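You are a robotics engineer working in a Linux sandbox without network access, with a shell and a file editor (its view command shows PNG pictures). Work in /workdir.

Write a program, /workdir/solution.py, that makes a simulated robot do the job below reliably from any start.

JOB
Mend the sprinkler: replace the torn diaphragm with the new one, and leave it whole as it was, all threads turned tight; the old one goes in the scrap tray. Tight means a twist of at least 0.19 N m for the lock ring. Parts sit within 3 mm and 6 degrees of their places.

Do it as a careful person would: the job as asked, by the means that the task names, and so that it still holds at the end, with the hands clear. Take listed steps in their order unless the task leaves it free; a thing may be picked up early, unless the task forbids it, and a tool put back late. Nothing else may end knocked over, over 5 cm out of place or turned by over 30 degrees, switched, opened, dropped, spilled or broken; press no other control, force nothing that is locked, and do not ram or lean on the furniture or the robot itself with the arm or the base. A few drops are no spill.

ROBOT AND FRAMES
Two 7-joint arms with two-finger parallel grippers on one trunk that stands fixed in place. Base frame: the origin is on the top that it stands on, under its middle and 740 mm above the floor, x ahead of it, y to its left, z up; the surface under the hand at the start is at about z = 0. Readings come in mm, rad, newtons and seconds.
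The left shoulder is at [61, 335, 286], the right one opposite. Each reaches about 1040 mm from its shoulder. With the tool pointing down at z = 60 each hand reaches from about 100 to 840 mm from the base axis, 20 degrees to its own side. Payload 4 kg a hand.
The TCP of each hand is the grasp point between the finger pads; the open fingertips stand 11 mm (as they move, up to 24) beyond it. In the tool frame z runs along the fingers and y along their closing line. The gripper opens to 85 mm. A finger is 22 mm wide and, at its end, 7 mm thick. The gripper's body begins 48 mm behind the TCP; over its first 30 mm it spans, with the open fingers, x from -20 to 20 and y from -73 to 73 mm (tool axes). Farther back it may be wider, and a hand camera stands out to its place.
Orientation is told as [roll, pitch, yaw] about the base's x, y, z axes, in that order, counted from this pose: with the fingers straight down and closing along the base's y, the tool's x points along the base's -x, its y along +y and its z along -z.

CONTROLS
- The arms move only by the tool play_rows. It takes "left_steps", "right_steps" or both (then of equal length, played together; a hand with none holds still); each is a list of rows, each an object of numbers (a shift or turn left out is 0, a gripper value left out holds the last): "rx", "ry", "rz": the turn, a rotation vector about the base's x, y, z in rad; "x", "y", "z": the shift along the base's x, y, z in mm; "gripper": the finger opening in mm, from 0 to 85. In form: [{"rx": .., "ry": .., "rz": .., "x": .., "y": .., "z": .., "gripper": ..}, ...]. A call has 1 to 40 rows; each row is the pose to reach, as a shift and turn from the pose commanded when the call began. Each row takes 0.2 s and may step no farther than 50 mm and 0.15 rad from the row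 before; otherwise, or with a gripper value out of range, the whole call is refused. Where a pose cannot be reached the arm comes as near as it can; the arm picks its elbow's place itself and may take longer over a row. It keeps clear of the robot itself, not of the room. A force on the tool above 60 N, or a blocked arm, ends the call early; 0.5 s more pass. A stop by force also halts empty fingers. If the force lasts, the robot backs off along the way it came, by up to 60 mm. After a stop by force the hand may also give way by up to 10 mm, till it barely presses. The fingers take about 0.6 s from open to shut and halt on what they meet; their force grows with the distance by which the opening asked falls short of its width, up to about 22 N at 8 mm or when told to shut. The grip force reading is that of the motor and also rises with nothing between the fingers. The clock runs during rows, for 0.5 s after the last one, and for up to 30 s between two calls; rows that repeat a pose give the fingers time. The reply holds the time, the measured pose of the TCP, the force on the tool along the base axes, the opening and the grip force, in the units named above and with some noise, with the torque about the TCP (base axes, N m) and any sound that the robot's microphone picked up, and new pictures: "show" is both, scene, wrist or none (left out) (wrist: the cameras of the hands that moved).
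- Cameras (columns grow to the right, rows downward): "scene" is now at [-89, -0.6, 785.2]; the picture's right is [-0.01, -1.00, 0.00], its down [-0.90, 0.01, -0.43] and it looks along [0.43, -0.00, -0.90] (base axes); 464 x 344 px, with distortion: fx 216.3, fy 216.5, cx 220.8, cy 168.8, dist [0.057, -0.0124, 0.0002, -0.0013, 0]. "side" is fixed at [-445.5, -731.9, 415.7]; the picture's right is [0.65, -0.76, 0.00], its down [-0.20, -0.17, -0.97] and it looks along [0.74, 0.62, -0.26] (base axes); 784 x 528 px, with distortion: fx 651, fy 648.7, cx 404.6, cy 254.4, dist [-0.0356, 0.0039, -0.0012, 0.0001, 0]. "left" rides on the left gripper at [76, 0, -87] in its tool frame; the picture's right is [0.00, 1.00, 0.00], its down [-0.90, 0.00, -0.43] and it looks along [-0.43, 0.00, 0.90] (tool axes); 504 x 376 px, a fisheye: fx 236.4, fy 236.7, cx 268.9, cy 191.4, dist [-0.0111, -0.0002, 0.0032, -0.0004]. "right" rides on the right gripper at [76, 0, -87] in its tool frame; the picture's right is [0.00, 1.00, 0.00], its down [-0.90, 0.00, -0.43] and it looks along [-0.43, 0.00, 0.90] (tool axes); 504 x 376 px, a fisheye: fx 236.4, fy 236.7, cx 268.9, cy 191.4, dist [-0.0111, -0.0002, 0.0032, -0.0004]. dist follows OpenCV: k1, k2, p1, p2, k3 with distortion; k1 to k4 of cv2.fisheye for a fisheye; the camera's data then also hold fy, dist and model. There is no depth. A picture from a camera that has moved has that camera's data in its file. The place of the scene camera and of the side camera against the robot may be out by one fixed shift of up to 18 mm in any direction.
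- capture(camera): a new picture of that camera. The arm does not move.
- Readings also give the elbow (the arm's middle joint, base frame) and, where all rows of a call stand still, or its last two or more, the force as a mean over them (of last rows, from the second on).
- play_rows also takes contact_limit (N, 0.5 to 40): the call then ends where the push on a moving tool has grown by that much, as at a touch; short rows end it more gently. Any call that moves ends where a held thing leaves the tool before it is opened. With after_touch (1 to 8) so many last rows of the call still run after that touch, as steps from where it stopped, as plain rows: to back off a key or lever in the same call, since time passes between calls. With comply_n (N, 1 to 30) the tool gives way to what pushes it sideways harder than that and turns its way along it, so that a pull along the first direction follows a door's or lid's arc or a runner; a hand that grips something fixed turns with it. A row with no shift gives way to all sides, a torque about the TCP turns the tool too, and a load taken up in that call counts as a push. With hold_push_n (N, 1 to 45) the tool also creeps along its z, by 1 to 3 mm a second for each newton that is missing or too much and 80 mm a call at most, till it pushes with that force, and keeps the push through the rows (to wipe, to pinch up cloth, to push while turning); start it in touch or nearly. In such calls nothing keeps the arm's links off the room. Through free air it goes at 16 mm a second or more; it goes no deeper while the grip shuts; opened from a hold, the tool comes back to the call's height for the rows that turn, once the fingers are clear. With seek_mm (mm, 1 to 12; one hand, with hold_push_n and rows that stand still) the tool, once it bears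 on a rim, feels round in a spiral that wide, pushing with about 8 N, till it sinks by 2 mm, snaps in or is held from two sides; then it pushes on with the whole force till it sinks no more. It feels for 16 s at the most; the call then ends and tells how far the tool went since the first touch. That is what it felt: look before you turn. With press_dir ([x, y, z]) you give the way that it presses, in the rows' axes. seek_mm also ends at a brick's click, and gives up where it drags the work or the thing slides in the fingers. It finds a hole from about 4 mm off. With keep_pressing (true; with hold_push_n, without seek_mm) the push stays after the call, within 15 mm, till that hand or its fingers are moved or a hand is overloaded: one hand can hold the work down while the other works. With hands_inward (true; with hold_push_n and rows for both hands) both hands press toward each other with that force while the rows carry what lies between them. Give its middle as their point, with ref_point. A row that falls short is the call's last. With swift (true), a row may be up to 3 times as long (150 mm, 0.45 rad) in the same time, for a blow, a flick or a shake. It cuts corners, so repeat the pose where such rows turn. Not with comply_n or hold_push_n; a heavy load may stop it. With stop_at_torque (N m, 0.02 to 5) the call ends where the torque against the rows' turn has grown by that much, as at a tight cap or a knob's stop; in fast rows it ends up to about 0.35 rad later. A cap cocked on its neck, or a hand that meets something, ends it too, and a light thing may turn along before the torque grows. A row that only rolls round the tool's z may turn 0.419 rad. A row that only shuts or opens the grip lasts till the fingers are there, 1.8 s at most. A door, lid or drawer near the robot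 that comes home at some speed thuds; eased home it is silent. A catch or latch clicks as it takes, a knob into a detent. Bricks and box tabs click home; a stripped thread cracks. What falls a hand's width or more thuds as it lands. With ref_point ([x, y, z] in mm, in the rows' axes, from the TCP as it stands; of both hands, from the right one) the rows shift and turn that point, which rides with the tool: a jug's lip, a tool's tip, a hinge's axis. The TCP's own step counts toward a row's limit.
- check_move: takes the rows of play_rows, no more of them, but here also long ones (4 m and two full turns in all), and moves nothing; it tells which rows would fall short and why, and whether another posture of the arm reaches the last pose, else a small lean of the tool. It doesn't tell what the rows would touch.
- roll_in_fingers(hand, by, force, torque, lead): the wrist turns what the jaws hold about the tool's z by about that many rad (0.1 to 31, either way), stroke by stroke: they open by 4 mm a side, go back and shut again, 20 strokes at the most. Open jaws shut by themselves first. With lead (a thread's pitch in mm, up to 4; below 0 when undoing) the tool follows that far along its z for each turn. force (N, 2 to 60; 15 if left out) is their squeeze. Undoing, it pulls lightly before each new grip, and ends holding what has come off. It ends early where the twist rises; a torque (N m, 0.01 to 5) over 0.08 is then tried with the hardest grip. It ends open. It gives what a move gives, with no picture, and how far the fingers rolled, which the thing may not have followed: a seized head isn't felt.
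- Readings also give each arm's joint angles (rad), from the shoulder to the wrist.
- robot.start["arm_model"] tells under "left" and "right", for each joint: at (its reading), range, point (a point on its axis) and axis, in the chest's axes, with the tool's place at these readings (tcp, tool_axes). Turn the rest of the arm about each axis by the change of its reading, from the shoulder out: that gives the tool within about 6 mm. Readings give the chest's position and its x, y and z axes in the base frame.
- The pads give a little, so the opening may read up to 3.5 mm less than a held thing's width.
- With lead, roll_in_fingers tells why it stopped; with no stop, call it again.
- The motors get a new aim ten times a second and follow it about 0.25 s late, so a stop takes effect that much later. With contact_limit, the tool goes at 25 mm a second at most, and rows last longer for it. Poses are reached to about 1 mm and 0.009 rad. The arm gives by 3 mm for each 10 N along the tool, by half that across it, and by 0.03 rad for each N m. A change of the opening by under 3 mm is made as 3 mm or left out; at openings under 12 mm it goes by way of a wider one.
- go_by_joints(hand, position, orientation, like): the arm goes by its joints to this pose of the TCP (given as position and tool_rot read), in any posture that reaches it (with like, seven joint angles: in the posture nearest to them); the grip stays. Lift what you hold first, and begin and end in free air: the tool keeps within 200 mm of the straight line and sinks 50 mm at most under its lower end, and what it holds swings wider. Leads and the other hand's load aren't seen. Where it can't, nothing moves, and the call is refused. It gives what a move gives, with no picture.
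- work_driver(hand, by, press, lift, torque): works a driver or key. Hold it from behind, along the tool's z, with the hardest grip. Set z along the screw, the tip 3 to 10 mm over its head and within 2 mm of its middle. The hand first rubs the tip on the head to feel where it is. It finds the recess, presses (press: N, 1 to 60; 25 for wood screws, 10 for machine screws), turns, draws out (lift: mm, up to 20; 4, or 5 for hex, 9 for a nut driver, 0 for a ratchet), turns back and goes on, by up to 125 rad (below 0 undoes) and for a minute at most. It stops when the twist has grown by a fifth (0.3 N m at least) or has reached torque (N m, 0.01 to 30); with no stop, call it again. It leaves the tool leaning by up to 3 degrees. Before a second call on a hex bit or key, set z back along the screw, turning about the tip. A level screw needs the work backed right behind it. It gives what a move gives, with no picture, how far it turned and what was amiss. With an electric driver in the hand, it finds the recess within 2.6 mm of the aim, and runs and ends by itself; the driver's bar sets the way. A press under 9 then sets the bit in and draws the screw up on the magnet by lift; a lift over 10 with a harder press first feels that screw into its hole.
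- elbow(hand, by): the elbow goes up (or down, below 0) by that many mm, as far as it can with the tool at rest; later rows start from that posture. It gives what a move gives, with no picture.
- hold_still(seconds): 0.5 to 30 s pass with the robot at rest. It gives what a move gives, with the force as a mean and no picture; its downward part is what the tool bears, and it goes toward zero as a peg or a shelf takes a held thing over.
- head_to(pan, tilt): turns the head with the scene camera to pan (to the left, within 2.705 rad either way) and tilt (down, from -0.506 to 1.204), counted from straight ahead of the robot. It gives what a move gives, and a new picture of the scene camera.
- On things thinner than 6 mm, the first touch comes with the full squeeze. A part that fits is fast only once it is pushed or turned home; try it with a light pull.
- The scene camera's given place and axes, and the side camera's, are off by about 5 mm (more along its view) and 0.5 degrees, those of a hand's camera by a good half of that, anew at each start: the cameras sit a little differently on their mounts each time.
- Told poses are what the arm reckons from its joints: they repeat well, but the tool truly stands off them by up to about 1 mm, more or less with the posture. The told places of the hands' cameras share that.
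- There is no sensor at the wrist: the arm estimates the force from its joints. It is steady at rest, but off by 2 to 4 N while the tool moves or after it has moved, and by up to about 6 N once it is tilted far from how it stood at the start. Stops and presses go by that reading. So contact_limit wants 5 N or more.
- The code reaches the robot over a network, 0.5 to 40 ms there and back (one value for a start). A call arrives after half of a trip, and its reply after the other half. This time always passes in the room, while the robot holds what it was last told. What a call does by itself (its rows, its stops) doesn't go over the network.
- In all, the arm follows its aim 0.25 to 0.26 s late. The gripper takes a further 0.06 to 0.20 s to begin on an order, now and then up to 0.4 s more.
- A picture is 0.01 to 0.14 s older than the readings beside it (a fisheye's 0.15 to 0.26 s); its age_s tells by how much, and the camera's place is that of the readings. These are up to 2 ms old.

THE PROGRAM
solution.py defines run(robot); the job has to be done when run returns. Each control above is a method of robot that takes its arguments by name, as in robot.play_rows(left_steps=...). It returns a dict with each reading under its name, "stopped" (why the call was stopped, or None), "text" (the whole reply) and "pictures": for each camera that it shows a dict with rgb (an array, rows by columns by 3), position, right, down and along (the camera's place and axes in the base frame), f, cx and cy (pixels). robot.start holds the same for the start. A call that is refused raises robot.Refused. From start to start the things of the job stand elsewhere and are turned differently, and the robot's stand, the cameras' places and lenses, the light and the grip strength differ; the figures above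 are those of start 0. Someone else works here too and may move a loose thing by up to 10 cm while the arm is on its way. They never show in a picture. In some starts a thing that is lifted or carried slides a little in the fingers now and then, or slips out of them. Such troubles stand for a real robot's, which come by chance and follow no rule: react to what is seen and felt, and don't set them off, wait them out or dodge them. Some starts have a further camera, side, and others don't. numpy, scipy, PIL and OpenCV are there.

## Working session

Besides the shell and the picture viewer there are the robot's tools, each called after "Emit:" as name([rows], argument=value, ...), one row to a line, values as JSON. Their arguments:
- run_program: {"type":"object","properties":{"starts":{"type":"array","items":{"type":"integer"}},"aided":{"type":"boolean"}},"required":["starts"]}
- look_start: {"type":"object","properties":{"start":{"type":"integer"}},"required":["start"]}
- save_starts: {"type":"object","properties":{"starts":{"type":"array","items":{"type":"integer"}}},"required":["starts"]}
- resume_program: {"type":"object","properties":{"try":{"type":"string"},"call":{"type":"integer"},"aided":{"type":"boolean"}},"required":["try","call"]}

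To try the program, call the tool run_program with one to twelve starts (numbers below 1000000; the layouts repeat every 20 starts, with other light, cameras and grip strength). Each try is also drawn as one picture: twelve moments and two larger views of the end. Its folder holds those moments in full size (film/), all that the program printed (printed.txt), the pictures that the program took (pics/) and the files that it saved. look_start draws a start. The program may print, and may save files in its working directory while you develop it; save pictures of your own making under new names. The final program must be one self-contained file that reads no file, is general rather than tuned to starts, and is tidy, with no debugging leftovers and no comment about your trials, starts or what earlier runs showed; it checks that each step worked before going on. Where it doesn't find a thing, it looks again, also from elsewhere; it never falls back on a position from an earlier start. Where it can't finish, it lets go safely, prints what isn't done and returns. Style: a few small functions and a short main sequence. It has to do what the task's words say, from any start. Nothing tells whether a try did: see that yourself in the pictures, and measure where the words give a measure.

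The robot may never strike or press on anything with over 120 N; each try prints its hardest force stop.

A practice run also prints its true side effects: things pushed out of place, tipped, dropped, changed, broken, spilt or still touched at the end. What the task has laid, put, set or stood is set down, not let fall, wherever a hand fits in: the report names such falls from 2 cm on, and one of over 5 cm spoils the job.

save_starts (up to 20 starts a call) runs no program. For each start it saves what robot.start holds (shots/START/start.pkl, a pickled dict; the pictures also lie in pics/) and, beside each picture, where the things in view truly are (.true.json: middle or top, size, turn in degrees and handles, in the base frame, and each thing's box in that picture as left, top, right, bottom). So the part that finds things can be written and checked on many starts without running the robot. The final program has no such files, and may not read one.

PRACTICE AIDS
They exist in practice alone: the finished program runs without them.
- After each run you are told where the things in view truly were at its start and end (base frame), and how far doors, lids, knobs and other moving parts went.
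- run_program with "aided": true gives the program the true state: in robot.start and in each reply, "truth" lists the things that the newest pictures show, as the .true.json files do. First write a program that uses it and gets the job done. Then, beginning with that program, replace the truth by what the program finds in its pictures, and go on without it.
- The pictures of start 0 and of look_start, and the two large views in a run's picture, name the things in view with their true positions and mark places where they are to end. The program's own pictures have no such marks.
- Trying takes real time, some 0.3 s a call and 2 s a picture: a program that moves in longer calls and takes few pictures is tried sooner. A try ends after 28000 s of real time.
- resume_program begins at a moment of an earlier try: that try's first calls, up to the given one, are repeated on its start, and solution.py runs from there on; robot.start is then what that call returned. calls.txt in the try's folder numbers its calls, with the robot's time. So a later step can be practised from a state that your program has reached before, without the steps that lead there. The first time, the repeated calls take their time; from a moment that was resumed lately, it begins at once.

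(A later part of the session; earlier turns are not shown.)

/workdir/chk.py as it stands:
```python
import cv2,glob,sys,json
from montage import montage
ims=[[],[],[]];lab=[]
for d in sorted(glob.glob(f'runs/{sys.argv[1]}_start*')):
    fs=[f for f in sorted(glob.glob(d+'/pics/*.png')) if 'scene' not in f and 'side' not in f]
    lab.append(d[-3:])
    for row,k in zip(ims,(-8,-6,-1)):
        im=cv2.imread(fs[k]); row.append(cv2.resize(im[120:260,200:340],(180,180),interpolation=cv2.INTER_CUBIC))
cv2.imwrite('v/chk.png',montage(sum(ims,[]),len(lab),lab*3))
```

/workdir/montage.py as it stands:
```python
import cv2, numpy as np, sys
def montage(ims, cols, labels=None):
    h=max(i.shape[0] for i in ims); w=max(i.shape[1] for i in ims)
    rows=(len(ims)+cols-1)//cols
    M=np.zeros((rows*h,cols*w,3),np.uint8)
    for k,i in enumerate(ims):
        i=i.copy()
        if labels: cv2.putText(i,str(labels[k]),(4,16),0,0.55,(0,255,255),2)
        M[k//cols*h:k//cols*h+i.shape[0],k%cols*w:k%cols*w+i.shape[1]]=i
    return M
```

View /workdir/v/m299.png

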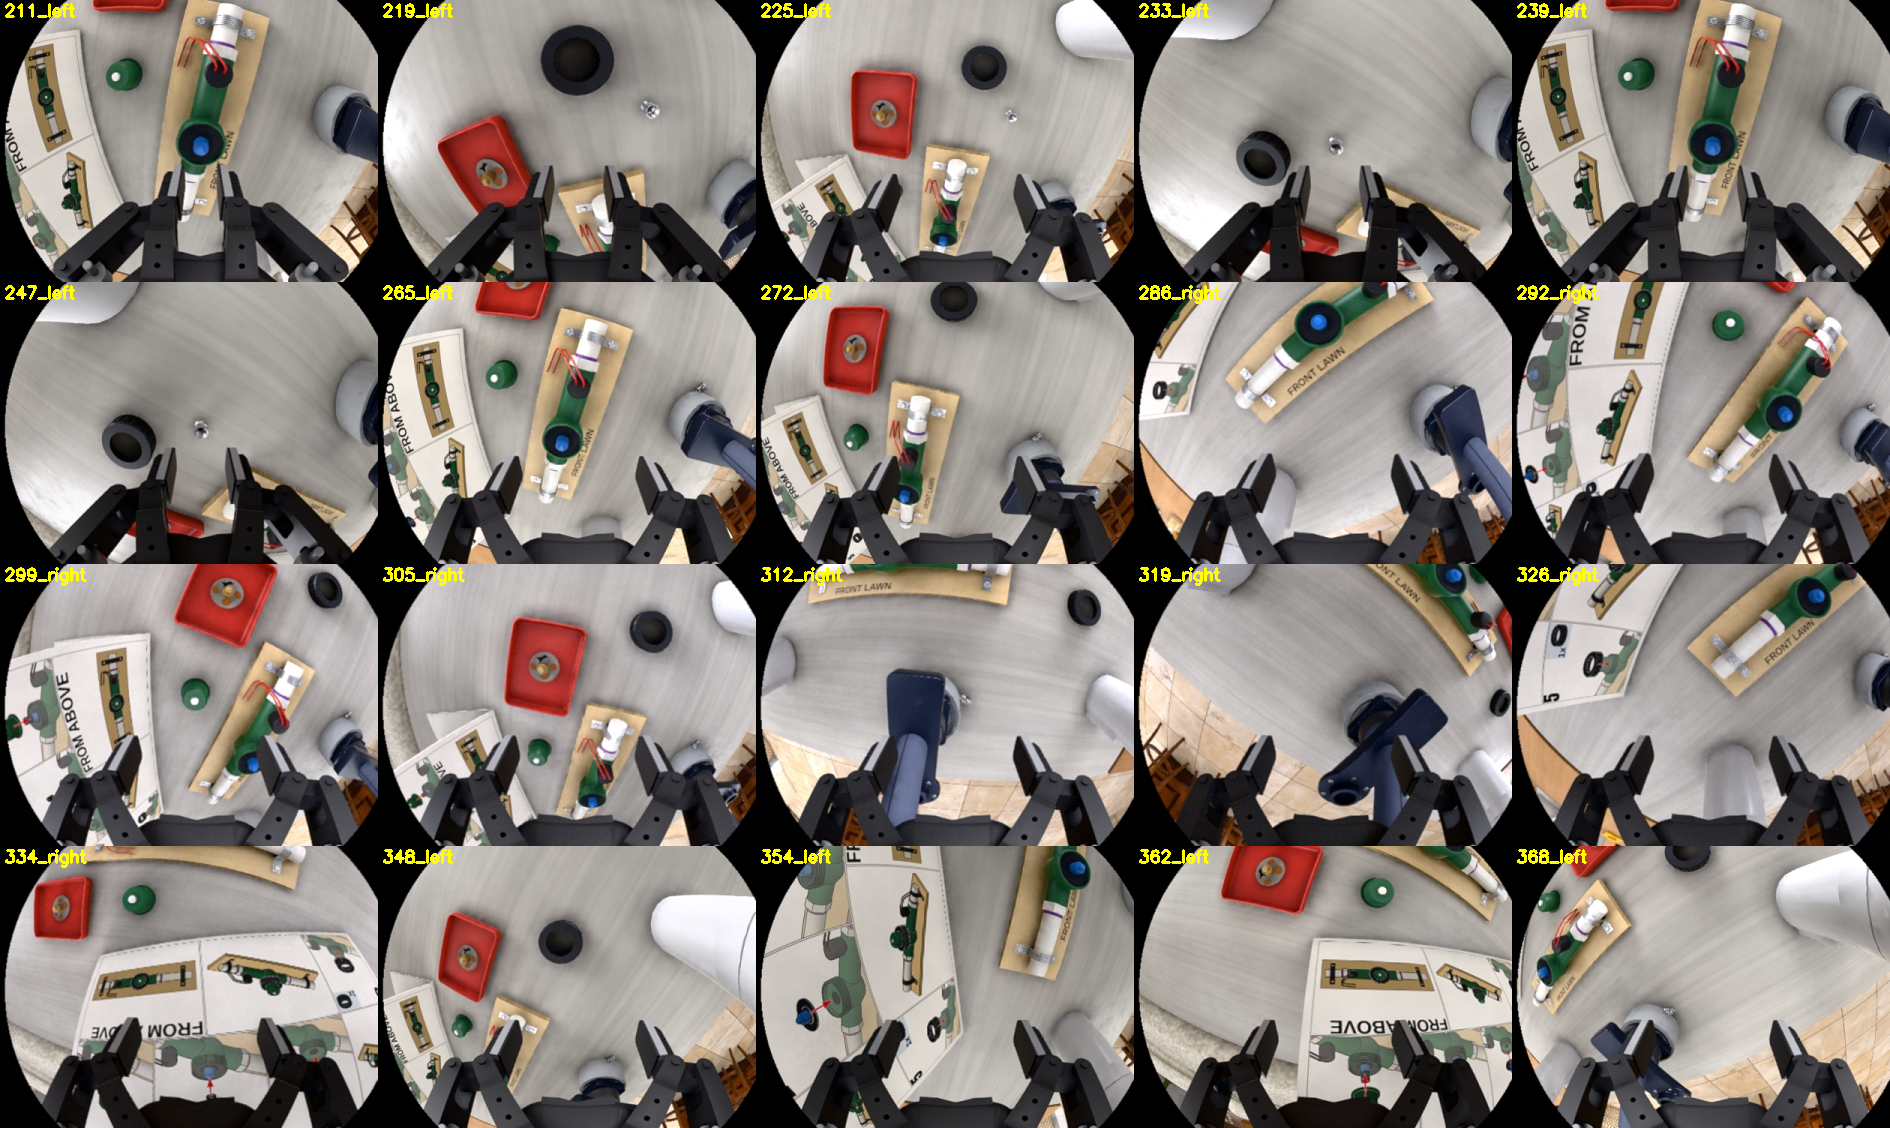

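```bash
cd /workdir && ls runs | sed -n '/^051/,/^055/p' | grep -v ^053 | tr '\n' ' '; for r in runs/051* runs/052*; do echo "== $r"; grep -v "swing\|way_out\|VIA\|best" $r/trace.txt | cut -c1-190 | head -24; done; sed -n 213,231p runs/077_start299/calls.txt | tr '\n' ';'
```

```text
051_start215 052_start215 054_start222 055_start240 == runs/051_start215
   0.0 hunt  spring
 235.9   PIC 0 #6 left dia[158, -123, 0] spr[53, -3, -2]/90 bon[380, 200, 0] rin[380, 100, 0] torn[260, 120, 58] tra[385, -80, 0]
 245.3   PIC 1 #12 left dia[158, -123, 0] spr[53, -3, -2]/90 bon[380, 200, 0] rin[380, 100, 0] torn[260, 120, 58] tra[385, -80, 0]
 254.5   PIC 2 #18 left dia[158, -123, 0] spr[53, -3, -2]/90 bon[380, 200, 0] rin[380, 100, 0] torn[260, 120, 58] tra[385, -80, 0]
 264.6   PIC 3 #24 left dia[158, -123, 0] spr[53, -3, -2]/90 bon[380, 200, 0] rin[380, 100, 0] torn[260, 120, 58] tra[385, -80, 0]
 292.1   PIC 4 #37 right dia[158, -123, 0] spr[53, -3, -2]/90 bon[380, 200, 0] rin[380, 100, 0] torn[260, 120, 58] tra[385, -80, 0]
 321.4   PIC 5 #50 left dia[158, -123, 0] spr[53, -3, -2]/90 bon[380, 200, 0] rin[380, 100, 0] torn[260, 120, 58] tra[385, -80, 0]
 341.5   POSTURE 0.78 [ 0.21  0.63 -1.22  2.06  0.32  0.85  1.38] [ 0.7   0.35 -0.43  2.06 -0.26  0.86  1.99] left
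 342.9   sight  left spring [78.98  0.07 29.65  0.2   0.95  0.  ]
 345.1     PIC 6 #58 left dia[158, -123, 0] spr[53, -3, -2]/90 bon[380, 200, 0] rin[380, 100, 0] torn[260, 120, 58] tra[385, -80, 0]
 345.1     = fit 0.09 [ 46.67 -10.16   0.  ] rest 1 heading 119
 345.1   !! sight Lost 
 352.2   POSTURE 0.59 [ 1.24  0.58  0.2   1.53 -0.13  1.03  0.11] [ 0.87  0.62 -0.39  1.52  0.26  1.05 -0.21] left
 354.8   PIC 7 #64 left dia[158, -123, 0] spr[53, -3, -2]/90 bon[380, 200, 0] rin[380, 100, 0] torn[260, 120, 58] tra[385, -80, 0]
 383.7   PIC 8 #77 right dia[158, -123, 0] spr[53, -3, -2]/90 bon[380, 200, 0] rin[380, 100, 0] torn[260, 120, 58] tra[385, -80, 0]
 395.4   PIC 9 #83 right dia[158, -123, 0] spr[53, -3, -2]/90 bon[380, 200, 0] rin[380, 100, 0] torn[260, 120, 58] tra[385, -80, 0]
 425.8   PIC 10 #96 left dia[158, -123, 0] spr[53, -3, -2]/90 bon[380, 200, 0] rin[380, 100, 0] torn[260, 120, 58] tra[385, -80, 0]
 438.4   PIC 11 #102 left dia[158, -123, 0] spr[53, -3, -2]/90 bon[380, 200, 0] rin[380, 100, 0] torn[260, 120, 58] tra[385, -80, 0]
 449.4   PIC 12 #108 left dia[158, -123, 0] spr[53, -3, -2]/90 bon[380, 200, 0] rin[380, 100, 0] torn[260, 120, 58] tra[385, -80, 0]
 463.8   PIC 13 #115 left dia[158, -123, 0] spr[53, -3, -2]/90 bon[380, 200, 0] rin[380, 100, 0] torn[260, 120, 58]
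 477.9   PIC 14 #121 left dia[158, -123, 0] spr[53, -3, -2]/90 bon[380, 200, 0] rin[380, 100, 0] torn[260, 120, 58] tra[385, -80, 0]
 505.9   PIC 15 #134 right dia[158, -123, 0] spr[53, -3, -2]/90 bon[380, 200, 0] rin[380, 100, 0] torn[260, 120, 58] tra[385, -80, 0]
 517.8   sight  right spring [214.18 203.38  41.76   3.07   0.35   0.  ]
 519.8     PIC 16 #142 right dia[158, -123, 0] spr[53, -3, -2]/90 bon[380, 200, 0] rin[380, 100, 0] torn[260, 120, 58] tra[385, -80, 0]
== runs/052_start215
   0.0 hunt  spring
 235.9   PIC 0 #6 left dia[158, -123, 0] spr[53, -3, -2]/90 bon[380, 200, 0] rin[380, 100, 0] torn[260, 120, 58] tra[385, -80, 0]
 245.1   PIC 1 #12 left dia[158, -123, 0] spr[53, -3, -2]/90 bon[380, 200, 0] rin[380, 100, 0] torn[260, 120, 58] tra[385, -80, 0]
 254.8   PIC 2 #18 left dia[158, -123, 0] spr[53, -3, -2]/90 bon[380, 200, 0] rin[380, 100, 0] torn[260, 120, 58] tra[385, -80, 0]
 265.3   PIC 3 #24 left dia[158, -123, 0] spr[53, -3, -2]/90 bon[380, 200, 0] rin[380, 100, 0] torn[260, 120, 58] tra[385, -80, 0]
 292.5   PIC 4 #37 right dia[158, -123, 0] spr[53, -3, -2]/90 bon[380, 200, 0] rin[380, 100, 0] torn[260, 120, 58] tra[385, -80, 0]
 321.8   PIC 5 #50 left dia[158, -123, 0] spr[53, -3, -2]/90 bon[380, 200, 0] rin[380, 100, 0] torn[260, 120, 58] tra[385, -80, 0]
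 342.9   POSTURE 0.80 [ 0.42  0.79 -1.21  1.83  0.43  1.11  1.64] [ 0.86  0.48 -0.4   1.84 -0.13  1.05  2.23] left
 344.2   sight  left spring [ 77.38 -11.71  29.65  -0.25   0.95   0.  ]
 346.3     PIC 6 #58 left dia[158, -123, 0] spr[53, -3, -2]/90 bon[380, 200, 0] rin[380, 100, 0] torn[260, 120, 58] tra[385, -80, 0]
 346.3 bring  spring
 346.3   take  spring (left,right)
 357.3     sight  left spring [ 77.38 -11.71  29.65  -0.25   0.95   0.  ]
 359.6       PIC 7 #65 left dia[158, -123, 0] spr[53, -3, -2]/90 bon[380, 200, 0] rin[380, 100, 0] torn[260, 120, 58] tra[385, -80, 0]
 361.2     . #66    [109.  -19.6  53.7] yaw -0.250 w 38.0 F [-0.1 -2.   0.2] Tz -0.09
 363.5     . #67 [10]   [ 76.7 -11.4  29.8] yaw -0.250 w 37.7 F [-0.9 -2.7  0.6] Tz -0.01
 366.0   !! take Lost 
 366.0   hunt  spring
 367.8     . #70    [125.8 -24.1 165.4] yaw -0.255 w 11.9 F [-0.4 -1.6 -1. ] Tz -0.25
 375.1     POSTURE 0.59 [ 1.67  0.27  0.19  2.06 -0.07  0.81 -0.53] [ 1.19  0.3  -0.4   2.05  0.15  0.82 -0.76] left
 377.7     PIC 8 #76 left dia[158, -123, 0] spr[53, -3, -2]/90 bon[380, 200, 0] rin[380, 100, 0] torn[260, 120, 58] tra[385, -80, 0]
 388.1     PIC 9 #82 left dia[158, -123, 0] spr[53, -3, -2]/90 bon[380, 200, 0] rin[380, 100, 0] torn[260, 120, 58] tra[385, -80, 0]
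 399.8     PIC 10 #88 left dia[158, -123, 0] spr[53, -3, -2]/90 bon[380, 200, 0] rin[380, 100, 0] torn[260, 120, 58] tra[385, -80, 0]
 409.9     PIC 11 #94 left dia[158, -123, 0] spr[53, -3, -2]/90 bon[380, 200, 0] rin[380, 100, 0] torn[260, 120, 58] tra[385, -80, 0]
213 343.0 s capture;214 344.0 s play_rows;215 346.3 s play_rows;216 347.6 s play_rows;217 349.1 s play_rows;218 351.8 s play_rows;219 353.1 s play_rows;220 354.4 s play_rows;221 356.3 s play_rows;222 357.1 s play_rows;223 358.5 s play_rows;224 359.6 s play_rows;225 361.2 s play_rows;226 361.9 s play_rows;227 363.8 s go_by_joints;228 365.3 s play_rows;229 366.3 s hold_still;230 366.3 s capture;231 373.1 s play_rows;
```

```bash
cd /workdir && cat > solution.py <<'P'
def run(robot):
    r = robot.capture(camera='left')
    print(robot.start['text'][:30], [t for t in r['truth'] if 'spring' in t['name']])
P
python3 - <<'P'
import cv2
from montage import montage
ims=[]
for n,(x,y) in (('312_right',(265,180)),('265_left',(425,160)),('272_left',(370,220)),('305_right',(420,255))):
    im=cv2.imread(f'runs/077_start299/pics/{n}.png'); ims.append(cv2.resize(im[y-60:y+60,x-60:x+60],(420,420),interpolation=cv2.INTER_CUBIC))
cv2.imwrite('v/z299.png',montage(ims,4))
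P
```

```text
(no output)
```

Emit:
resume_program(try="077_start299", call=230, aided=true)

```text
start 299: the program ran to its end; ended at 366 s after 1 calls; force stops 0; side effects: none; picture: runs/078_start299/film.png
truly, at the start (base frame, mm): diaphragm middle [134.0, -149.0, 11.0], turned -151.0 degrees; valve bonnet middle [210.0, 70.0, 80.0], turned -90.0 degrees; lock ring middle [210.0, 70.0, 60.0], turned -90.0 degrees; valve scrap top [335.0, -130.0, 4.0], turned -90.0 degrees; leaflet middle [441.0, 188.0, 133.0], turned -73.0 degrees; scrap tray middle [335.0, -130.0, 11.0], turned -90.0 degrees
truly, at the end (base frame, mm): diaphragm middle [210.0, 69.0, 69.0], turned -49.0 degrees; valve spring middle [15.0, -55.0, 7.0], turned -32.0 degrees; valve bonnet middle [321.0, 20.0, 19.0], turned -72.0 degrees; lock ring middle [200.0, -220.0, 10.0], turned -128.0 degrees; torn diaphragm middle [334.0, -130.0, 15.0], turned -54.0 degrees; valve scrap top [335.0, -131.0, 4.0], turned -90.0 degrees; scrap tray middle [335.0, -131.0, 11.0], turned -90.0 degrees; leaflet middle [441.0, 188.0, 133.0], turned -73.0 degrees
taken [{'name': 'valve spring', 'centre': [15.0, -55.0, 7.0], 'size': [14.0, 14.0, 16.0], 'yaw': -32.0, 'tilt': 90, 'foot_top_z': [-2.0, 15.0]}]
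```

View /workdir/v/z299.png

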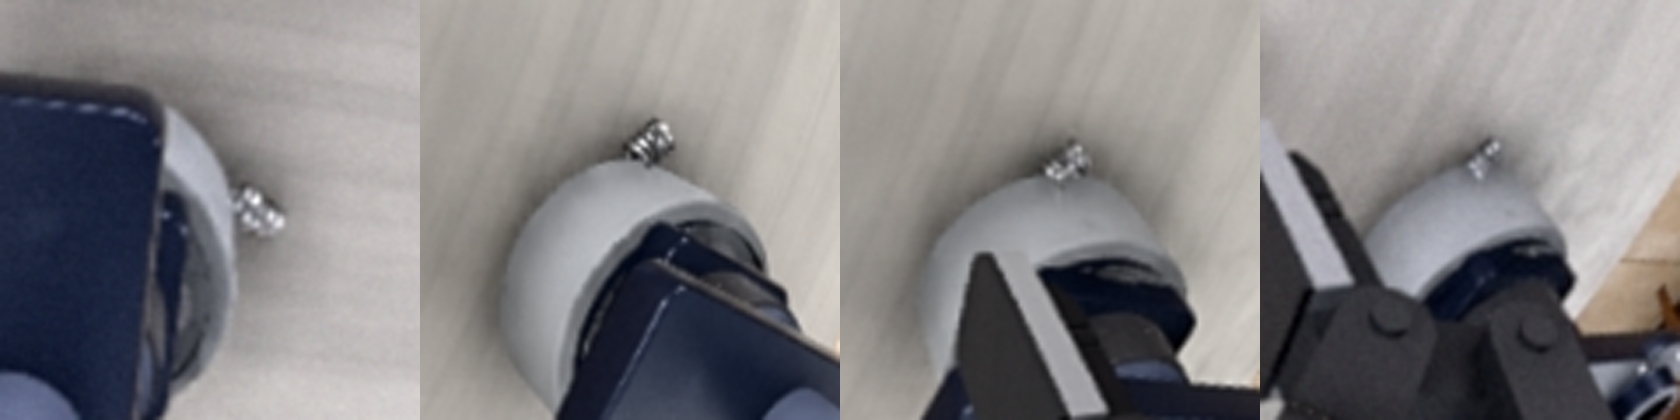

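```bash
cd /workdir && cp src/final.py solution.py && wc -l solution.py && diff src/final.py src/final_v8.py && python3 chk.py 077; ls v/chk.png
```

```text
1036 solution.py
v/chk.png
```

```bash
cd /workdir && sed -n 1,420p solution.py
```

```text
"""Mends the sprinkler valve: opens it, scraps the torn diaphragm, fits the new one and screws it shut.

A pose is the tool's (x, y, z, yaw, lean, roll) in the base frame, in mm and rad. A place is the middle of a foot.
Things are found by drawing their shapes into a camera's view and sliding the drawing over the picture.
"""
from contextlib import suppress
from dataclasses import dataclass
from itertools import cycle, islice, product, takewhile

import cv2
import numpy as np
from scipy.spatial.transform import Rotation

TRAVEL, PARK = 165.0, 400.0  # heights of the tool for carrying, and for passing over everything
HIGH_REACH = 540.0           # how far from the shoulder the hand gets up to that second height
LOOK = 70.0                  # height of the tool over a thing's middle for a close look
RISE = 3.0 / (2 * np.pi)     # of the lock ring on its thread, mm per rad
THREAD = 8.0                 # height of that thread
RIM = 62.0                   # height of a part that lies in the valve's mouth off its seat
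SLIDE = 17.0                 # the most that a part can slide in the fingers and still be held
SEEN, LIKELY = 0.35, 0.48    # the least scores of a match: where a thing is expected, and anywhere else
LEAN = 0.35                  # of the hand, to reach a part where there is no room above it
LEANS = 0.0, 0.2, -0.2, LEAN, -LEAN, 0.6, -0.6
TIGHT = 0.45                 # twist to which the lock ring is turned, N m


class Unfinished(Exception):
    """The job cannot go on."""


class Blocked(Unfinished):
    """A move lacks room or reach; another one may do."""


class Lost(Exception):
    """A part is not where it was thought to be."""


# ---------------------------------------------------------------- geometry

def turned(yaw, pitch=0.0, roll=0.0):
    return Rotation.from_euler('xyz', [roll, pitch, yaw]).as_matrix()


def tool_axes(pose):
    return turned(*pose[3:]) @ np.diag([-1.0, 1.0, -1.0])


def over(at, z, yaw, lean=0.0):
    return np.array([at[0], at[1], z, yaw, lean, 0.0])


def backed(pose, distance):
    return np.r_[pose[:3] - distance * tool_axes(pose)[:, 2], pose[3:]]


def raised(pose, z=TRAVEL):
    """The pose drawn back to a height, where it leans no more than a little."""
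    pose = np.r_[pose[:4], np.clip(pose[4], -LEAN, LEAN), pose[5]]
    return backed(pose, (z - pose[2]) / np.cos(pose[4]))


def apart(a, b):
    return np.hypot(a[0] - b[0], a[1] - b[1])


def in_valve(at):
    return at[2] > 40


def pivot(start, end, angle):
    """The point of the bench about which a turn by an angle takes start to end."""
    turn = turned(angle)[:2, :2]
    return np.r_[np.linalg.solve(np.eye(2) - turn, end[:2] - turn @ start[:2]), 0]


def block(*spans, step=np.inf):
    """Points that fill a box, its corners included."""
    lines = [np.unique(np.linspace(low, high, int(np.ceil((high - low) / step - 1e-9).clip(1)) + 1))
             for low, high in spans]
    return np.stack(np.meshgrid(*lines), -1).reshape(-1, 3)


def places(step, near, margin=0):
    """Places in front of the robot and a margin farther out, the nearest first."""
    spans = np.array([(0, 640), (-480, 480)]) + [-margin, margin]
    return sorted(block(*spans, (0, 0), step=step), key=lambda at: apart(at, near))


def box(centre, half, yaw=0.0, pitch=0.0):
    return np.array(centre, float), np.array(half, float), turned(yaw, pitch)


def column(x, y, radius, height):
    return [box((x, y, height / 2), (radius, 0.58 * radius, height / 2), yaw) for yaw in np.radians([0, 60, 120])]


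def gap(points, boxes):
    return np.min([np.linalg.norm(np.maximum(np.abs((points - centre) @ axes) - half, 0), axis=-1)
                   for centre, half, axes in boxes], 0)


def clearance(poses, opening, boxes):
    """For each pose, how far the fingers, the gripper and its camera stay from the boxes."""
    w = opening / 2
    hand = np.vstack([block(*spans, step=24) for spans in (
        ((-11, 11), (-w - 9, w + 9), (-10, 24)), ((-16, 16), (-w - 30, w + 30), (-35, -12)),
        ((-20, 20), (-73, 73), (-93, -45)), ((-38, 38), (-38, 38), (-190, -95)), ((-57, -38), (-18, 18), (-115, -78)),
        ((60, 98), (-20, 20), (-115, -76)), ((38, 85), (-50, 50), (-172, -125)),
        ((-36, 36), (-36, 36), (-350, -210)))])
    return gap(np.array([hand @ tool_axes(pose).T + pose[:3] for pose in poses]), boxes).min(1)


# ---------------------------------------------------------------- shapes

def drum(radius, low, high):
    angles = np.linspace(0, 2 * np.pi, 36, endpoint=False)
    return np.vstack([np.c_[radius * np.cos(angles), radius * np.sin(angles), np.full(36, z)] for z in (low, high)])


def pipe(radius, start, end):
    return drum(radius, start, end)[:, ::-1] + [0, 0, 33]


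def panel(left, right, low, high):
    return np.array([(across, 0.577 * z - 97, z) for across in (left, right) for z in (low, high)])


def diaphragm(rubber, stem, *marks):
    return [(drum(22, 0, 3), rubber), *marks, (drum(6, 3, 15), stem), (drum(4, 15, 22), stem)]


# What things look like: coloured convex solids, drawn in this order.
GREY, BLACK, WHITE = (150, 150, 145), (25, 25, 30), (220, 220, 215)
GREEN, RED, WOOD, BRASS = (35, 95, 55), (185, 55, 45), (185, 160, 110), (150, 120, 60)
RING = [(drum(29.5, 0, 20), (45, 45, 50)), (drum(19, 20, 20), BLACK)]
BONNET = [(drum(22, 0, 4), GREEN), (drum(18, 4, 30), GREEN), (drum(5, 37, 37), WHITE)]
LYING_BONNET = [BONNET[0], (np.vstack([drum(17.4, 4, 25), drum(14, 30, 30)]), GREEN), (drum(5, 30, 36), GREY)]
SPRING = [(drum(10, 0, 0), (130,) * 3), (drum(7, 0, 16), (145,) * 3), (drum(7, 16, 16), (165,) * 3),
          (drum(4, 11.5, 11.5), (60,) * 3)]
LYING_SPRING = [(block((7, 7), (-10, 10), (-2, 18)), (135,) * 3), (block((0, 0), (-7, 7), (0, 16)), (115,) * 3),
                *[(block((-4, -4), (-5, 5), (z, z + 1.6)), (165,) * 3) for z in np.arange(0.8, 15, 3.2)]]
NEW = diaphragm(BLACK, (35, 100, 185))
TORN = diaphragm((130, 127, 120), BRASS, (block((11, 15), (-10, 2), (3, 3)), BLACK),
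                 *[(drum(5, 3, 3) + [x, y, 0], (140, 85, 30)) for x, y in ((-5.5, -13.5), (-12, 4), (8, 13.5))])
CAP = [(drum(30, 50, 70), BLACK), (drum(18, 70, 91), GREEN), (drum(5, 98, 98), WHITE)]
RING_ON_VALVE = [RING[0], (drum(18, 20, 33), GREEN), (drum(5, 40, 40), WHITE)]
VALVE = [(block((-160, 160), (-50, 50), (0, 12)), WOOD), (pipe(14, -155, 152), WHITE),
         (pipe(16, -58, 88), GREEN), (drum(14, 45, 78) + [70, 0, 0], BLACK)] + CAP
TRAY = [(block((-65, 65), (-50, 50), (0, 22)), RED)]
LEAFLET = [(panel(*edges), colour) for colour, *panels in (
    ((205, 205, 200), (-210, 210, 0, 265)), ((115, 115, 115), (-195, 46, 238, 257), (50, 178, 108, 124)),
    ((145, 160, 145), (-95, 195, 128, 158), (-185, -110, 15, 80)),
    ((113, 108, 77), (-190, -110, 168, 192), (-85, 35, 52, 84), (54, 192, 40, 82)),
    ((50, 60, 60), (-66, -38, 168, 186), (132, 156, 168, 188), (-30, -6, 216, 234), (168, 194, 214, 236),
     (-128, -104, 104, 122), (-168, -132, 54, 80))) for edges in panels]

# What the hand has to keep clear of.
ROBOT_BULK = [*column(0, 0, 48, 90), box((-13, 0, 103), (87, 25, 13)), box((-77, 0, 432), (20, 20, 327), pitch=-0.24),
              *column(60, 330, 48, 220), box((60, 330, 310), (60, 60, 90)),
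              *column(60, -330, 48, 220), box((60, -330, 310), (60, 60, 90))]
VALVE_BULK = [box((0, 0, 6), (160, 50, 6)), box((0, 0, 25), (170, 24, 25)), box((0, 0, 49), (30, 30, 49)),
              box((85, 0, 50), (18, 18, 50)), box((127, 0, 14), (7, 36, 14)), box((-127, 0, 14), (7, 36, 14))]
TRAY_BULK = [box((63 * side, 0, 11), (2, 50, 11)) for side in (-1, 1)] + \
            [box((0, 48 * side, 11), (65, 2, 11)) for side in (-1, 1)]
LEAFLET_BULK = [box((0, -21, 133), (4, 210, 153), np.pi / 2, 0.523), box((0, 40, 65), (210, 60, 65))]


@dataclass(eq=False)
class Thing:
    name: str
    solids: list
    bulk: list
    at: np.ndarray = None
    yaw: float = 0.0

    def boxes(self):
        axes = turned(self.yaw)
        return [(self.at + axes @ centre, half, axes @ own) for centre, half, own in self.bulk]


class Rest:
    """A way for a part to lie: upright, or at a tilt toward +x with its waist over its place.

    It is gripped across width, with the tool at hold over the ground, and matched at the given grains.
    """

    def __init__(self, solids, width, hold=None, tilt=0.0, waist=0.0, grains=(1.2,)):
        solids = [((points - [0, 0, waist]) @ turned(0, tilt).T, colour) for points, colour in solids]
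        low = min(points[:, 2].min() for points, _ in solids)
        self.solids = [(points - [0, 0, low], colour) for points, colour in solids]
        self.width, self.hold, self.tilt, self.grains = width, hold or 28 - width / 11, tilt, grains
        lopsided = any(apart(points.mean(0), (0, 0)) > 1 for points, _ in solids)
        self.headings = np.arange(24) * np.pi / 12 if lopsided else [0.0]

    def match(self, picture, at, span, heading):
        solids, eye = self.solids, (picture['position'] - at) @ turned(heading)
        if 0 < self.tilt < np.pi:
            solids = sorted(solids, key=lambda solid: -np.linalg.norm(solid[0].mean(0) - eye))
        ground, scores = {0: GREY, 4: RED, 12: WOOD}.get(at[2], GREEN), []
        for grain in self.grains:
            score, at, _ = match(picture, solids, at, 4 if scores else span, grain, heading, ground)
            scores.append(score)
        return np.mean(scores), at, heading, self


class Part(Thing):
    """A round part whose foot sits at seat in the valve. Its first rest is the upright one."""

    slack = 2.5  # how much too high the hand may stop when it sets the part on its seat

    def __init__(self, name, seat, *rests):
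        self.radius, _, self.height = np.vstack([points for points, _ in rests[0].solids]).max(0)
        super().__init__(name, rests[0].solids, column(0, 0, self.radius, self.height))
        self.seat, self.rests, self.rest, self.heading = seat, rests, rests[0], 0.0
        self.leads = []  # the places and rests that hunts for it have led to

    @property
    def fallen(self):
        return self.rest.tilt > 0

    def opening(self, at):
        return self.rest.width + (12 if in_valve(at) else 24)

    def along(self, yaw):
        """How well a hand at a yaw lines up with the way that the part has fallen, from -1 to 1."""
        return np.cos(yaw - self.heading) if self.rest.tilt < np.pi else -1.0

    def righting(self, yaw):
        """The lean at which a hand that gripped the fallen part at a yaw has turned it farthest toward upright."""
        return self.along(yaw) ** 2 * (-0.75 if self.along(yaw) > 0 else 0.95)

    def match(self, picture, at, span):
        """Score, place, heading and rest of the best fit near a place; of like fits, the one that is expected."""
        rests = self.rests[:1] if in_valve(at) else self.rests
        return max((rest.match(picture, at, span, heading) for rest in rests for heading in rest.headings),
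                   key=lambda found: found[0] + 0.03 * (found[3] is self.rest)
                   + 0.02 * np.sin(found[3].tilt) * np.cos(found[2] - self.heading))


class Ring(Part):
    slack = 11.0  # its thread may have taken hold, and screwing it down tells whether it sits

    def match(self, picture, at, span):
        if in_valve(at):
            return *match(picture, RING_ON_VALVE, at, span), self.rests[0]
        return super().match(picture, at, span)


class Bonnet(Part):
    def match(self, picture, at, span):
        """Where it lies loose, it is also looked for with all that is not green blanked out."""
        red, green, blue = cv2.GaussianBlur(np.float32(picture['rgb']), (0, 0), 0.8).transpose(2, 0, 1)
        kept = cv2.morphologyEx(np.uint8((green > 1.3 * red + 8) & (green > blue)), cv2.MORPH_CLOSE, np.ones((21, 21)))
        views = [picture, dict(picture, rgb=np.where(kept[..., None], picture['rgb'], np.uint8(GREY)))]
        return ranked(Part.match(self, view, at, span) for view in views[:1 if in_valve(at) else 2])[0]


class Spring(Part):
    def match(self, picture, at, span):
        """Its bare steel is found by the glitter, whichever way it lies; only then do the shapes count."""
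        grey = np.float32(picture['rgb']).mean(2)
        glitter = cv2.GaussianBlur(np.abs(grey - cv2.GaussianBlur(grey, (0, 0), 2)), (0, 0), 2)
        view = dict(picture, rgb=np.dstack([-20 * glitter] * 3))
        rough, at, _ = match(view, [(drum(7, 3, 12), BLACK)], at, span, 2.4)
        score, *how = super().match(picture, at, 5)
        return (rough + score) / 2, *how


# ---------------------------------------------------------------- vision

def project(picture, points):
    x, y, z = ((points - picture['position']) @ np.array(picture[axis]) for axis in ('right', 'down', 'along'))
    k = picture['dist']
    if picture['model'] == 'fisheye':
        radius = np.hypot(x, y) + 1e-9
        angle = np.arctan2(radius, z)
        scale = angle * np.polyval([*k[::-1], 1], angle ** 2) / radius
    else:
        z = np.maximum(z, 1)
        scale = np.polyval([k[4], k[1], k[0], 1], np.minimum((x * x + y * y) / z ** 2, 3)) / z
    return np.float32(picture['cx'] + picture['f'] * x * scale), np.float32(picture['cy'] + picture['fy'] * y * scale)


def from_above(picture, centre, cells, grain):
    """The picture laid out on the level plane through centre, at grain mm a pixel."""
    steps = np.arange(-cells, cells + 1) * grain
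    u, v = project(picture, np.stack(np.meshgrid(steps, steps, 0), -1)[:, :, 0] + centre)
    return np.float32(cv2.remap(picture['rgb'], u, v, cv2.INTER_LINEAR, borderMode=cv2.BORDER_REPLICATE))


def edges(image):
    contrasts = image @ np.float32([[0.33, 0.8, -0.3], [0.33, -0.8, -0.3], [0.33, 0.0, 0.6]])
    return cv2.GaussianBlur(contrasts, (0, 0), 1.2) - cv2.GaussianBlur(contrasts, (0, 0), 4)


def drawing(eye, solids, at, grain, yaw, ground):
    """The solids as seen from eye, laid out like from_above: the plane's height, the drawing's edges and its mask."""
    corners = [points @ turned(yaw).T + at for points, _ in solids]
    level = np.vstack(corners)[:, 2].mean()
    outlines = [(eye + (points - eye) * (level - eye[2]) / (points[:, 2:] - eye[2]) - at)[:, :2] / grain
                for points in corners]
    half = int(np.abs(np.vstack(outlines)).max()) + 10
    canvas = np.full((8 * half + 4, 8 * half + 4, 4), (*ground, 0), np.uint8)
    for outline, (_, colour) in zip(outlines, solids):
        cv2.fillConvexPoly(canvas, cv2.convexHull(np.int32((outline + half) * 64 + 24.5)), (*colour, 255), shift=4)
    canvas = np.float32(cv2.resize(canvas, (2 * half + 1,) * 2, interpolation=cv2.INTER_AREA))
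    return level, edges(canvas[..., :3]), cv2.dilate(canvas[..., 3], np.ones((13, 13))) / 255


def match(picture, solids, at, span, grain=1.2, yaw=0.0, ground=GREY):
    """Score (1 at best), place and yaw of the best fit of the solids within span of a place."""
    level, template, mask = drawing(np.array(picture['position']), solids, at, grain, yaw, ground)
    reach = int(span / grain) + 2
    view = edges(from_above(picture, np.r_[at[:2], level], len(mask) // 2 + reach, grain))
    strength = np.sum(template ** 2 * mask[..., None])
    overlap = cv2.matchTemplate(view, template * mask[..., None], cv2.TM_CCORR)
    energy = cv2.matchTemplate((view ** 2).sum(2), mask, cv2.TM_CCORR)
    _, score, _, (i, j) = cv2.minMaxLoc((overlap / np.sqrt(strength * (energy + 0.1 * strength)))[1:-1, 1:-1])
    shift = [np.clip((c - a) / (2 * (2 * b - a - c) + 1e-9), -1, 1)
             for a, b, c in (overlap[j + 1, i:i + 3], overlap[j:j + 3, i + 1])]
    return score, at + np.r_[(np.array([i, j]) + 1 + shift - reach) * grain, 0], yaw


def ranked(matches):
    return sorted(matches, key=lambda found: -found[0])


def search(picture, solids, yaws, grain):
    """The best fit anywhere on the bench."""
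    def refined(score, at, yaw):
        for step in (0.08, 0.03):
            score, at, yaw = ranked(match(picture, solids, at, 30, grain, yaw + k * step) for k in (-1, 0, 1))[0]
        return score, at, yaw
    rough = ranked(match(picture, solids, at, 85, grain, yaw)
                   for at in block((20, 660), (-400, 400), (0, 0), step=160) for yaw in yaws)
    return ranked(refined(*found) for found in rough[:10])[0]


# ---------------------------------------------------------------- an arm

class Arm:
    def __init__(self, robot, side):
        self.robot, self.side, self.reply = robot, side, robot.start
        self.model = {key: np.array(value) for key, value in robot.start['arm_model'][side].items()}
        self.shoulder = self.model['point'][0]
        self.pose = self.measured(0.0)
        self.squint, self.drift = np.zeros((2, 3))  # how far off its camera sees: in the hand's axes, in the base's

    def read(self, name):
        return np.array(self.reply[f'{self.side}_{name}'])

    def measured(self, yaw):
        """The pose as it reads, within half a turn of a yaw."""
        roll, lean, reading = self.read('tool_rot')
        return np.r_[self.read('position'), yaw + np.angle(np.exp(1j * (reading - yaw))), lean, roll]

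    def bearing(self, at):
        return np.arctan2(at[1] - self.shoulder[1], at[0] - self.shoulder[0])

    def toward(self, at, distance):
        """The point at a distance from the shoulder, on the bearing of a place."""
        return self.shoulder + distance * turned(self.bearing(at))[:, 0]

    def reaches(self, at, spare=0):
        """Whether the wrist gets above a place, or to where a pose needs it."""
        return 265 + spare < apart(backed(at, 310) if len(at) > 3 else at, self.shoulder) < 710 - spare

    def allows(self, pose, boxes):
        """Whether the joints allow a pose, with the forearm clear of the boxes."""
        if abs(pose[4]) <= LEAN or not self.reaches(pose):
            return self.reaches(pose)
        (angles, points), (low, high) = self.posture(pose), self.model['range'].T
        return (np.all((low + 0.15 < angles) & (angles < high - 0.15))
                and gap(np.linspace(points[3], points[5], 12), boxes).min() > 90)

    def yaws(self, at):
        """The turns that the wrist allows over a place."""
        return self.bearing(at) + np.pi + 0.3 * self.model['axis'][0][2] + np.linspace(-2.4, 2.4, 33)

    def posture(self, pose):
        """The angles and places of the joints for a pose, with the elbow up and the wrist not wound round."""
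        model, sense = self.model, self.model['axis'][0][2]
        bearing, free = self.bearing(pose), [0, 1, 3, 4, 5, 6]
        angles = np.array([sense * bearing, 0.6, -0.4, 1.7, 0.0, 0.85, sense * (pose[3] - bearing - np.pi)])
        step = np.ones(6)
        for _ in takewhile(lambda _: np.abs(step).max() > 1e-3, range(40)):
            turn, shift, axes, points = np.eye(3), np.array(self.robot.start['chest position']), [], []
            for axis, point, angle in zip(model['axis'], model['point'], angles - model['at']):
                axes.append(turn @ axis)
                points.append(turn @ point + shift)
                turn = turn @ Rotation.from_rotvec(axis * angle).as_matrix()
                shift = points[-1] - turn @ point
            tcp = turn @ model['tcp'] + shift
            miss = np.r_[(pose[:3] - tcp) / 300,
                         Rotation.from_matrix(tool_axes(pose) @ model['tool_axes'] @ turn.T).as_rotvec()]
            slopes = np.c_[np.cross(axes, tcp - points) / 300, axes].T[:, free]
            step = np.linalg.solve(slopes.T @ slopes + 1e-4 * np.eye(6), slopes.T @ miss)
            angles[free] += step * min(1, 0.4 / (np.abs(step).max() + 1e-9))
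        return angles, points

    def follow(self, reply, pose):
        """Notes where a call left the tool, and returns whether it was stopped on its way to pose."""
        self.reply, stopped = reply, reply['stopped']
        self.pose = self.measured((self.pose[3] + pose[3]) / 2) if stopped else np.array(pose, float)
        if stopped and 'left the tool' in stopped:
            self.release()
            raise Lost('it slipped out of the fingers')
        return bool(stopped)

    def move(self, pose, step=45.0, **options):
        change = pose - self.pose
        if abs(change[3]) > 3:
            return self.move(self.pose + change / 2, step, **options) or self.move(pose, step, **options)
        count = int(max(np.linalg.norm(change[:3]) / step, np.linalg.norm(change[3:]) / 0.14)) + 1
        rows = []
        for share in np.arange(1, count + 1) / count:
            twist = Rotation.from_matrix(tool_axes(self.pose + share * change) @ tool_axes(self.pose).T).as_rotvec()
            rows.append(dict(zip(('x', 'y', 'z', 'rx', 'ry', 'rz'), np.r_[share * change[:3], twist].tolist())))
        return self.follow(self.robot.play_rows(**{f'{self.side}_steps': rows}, **options), pose)
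```

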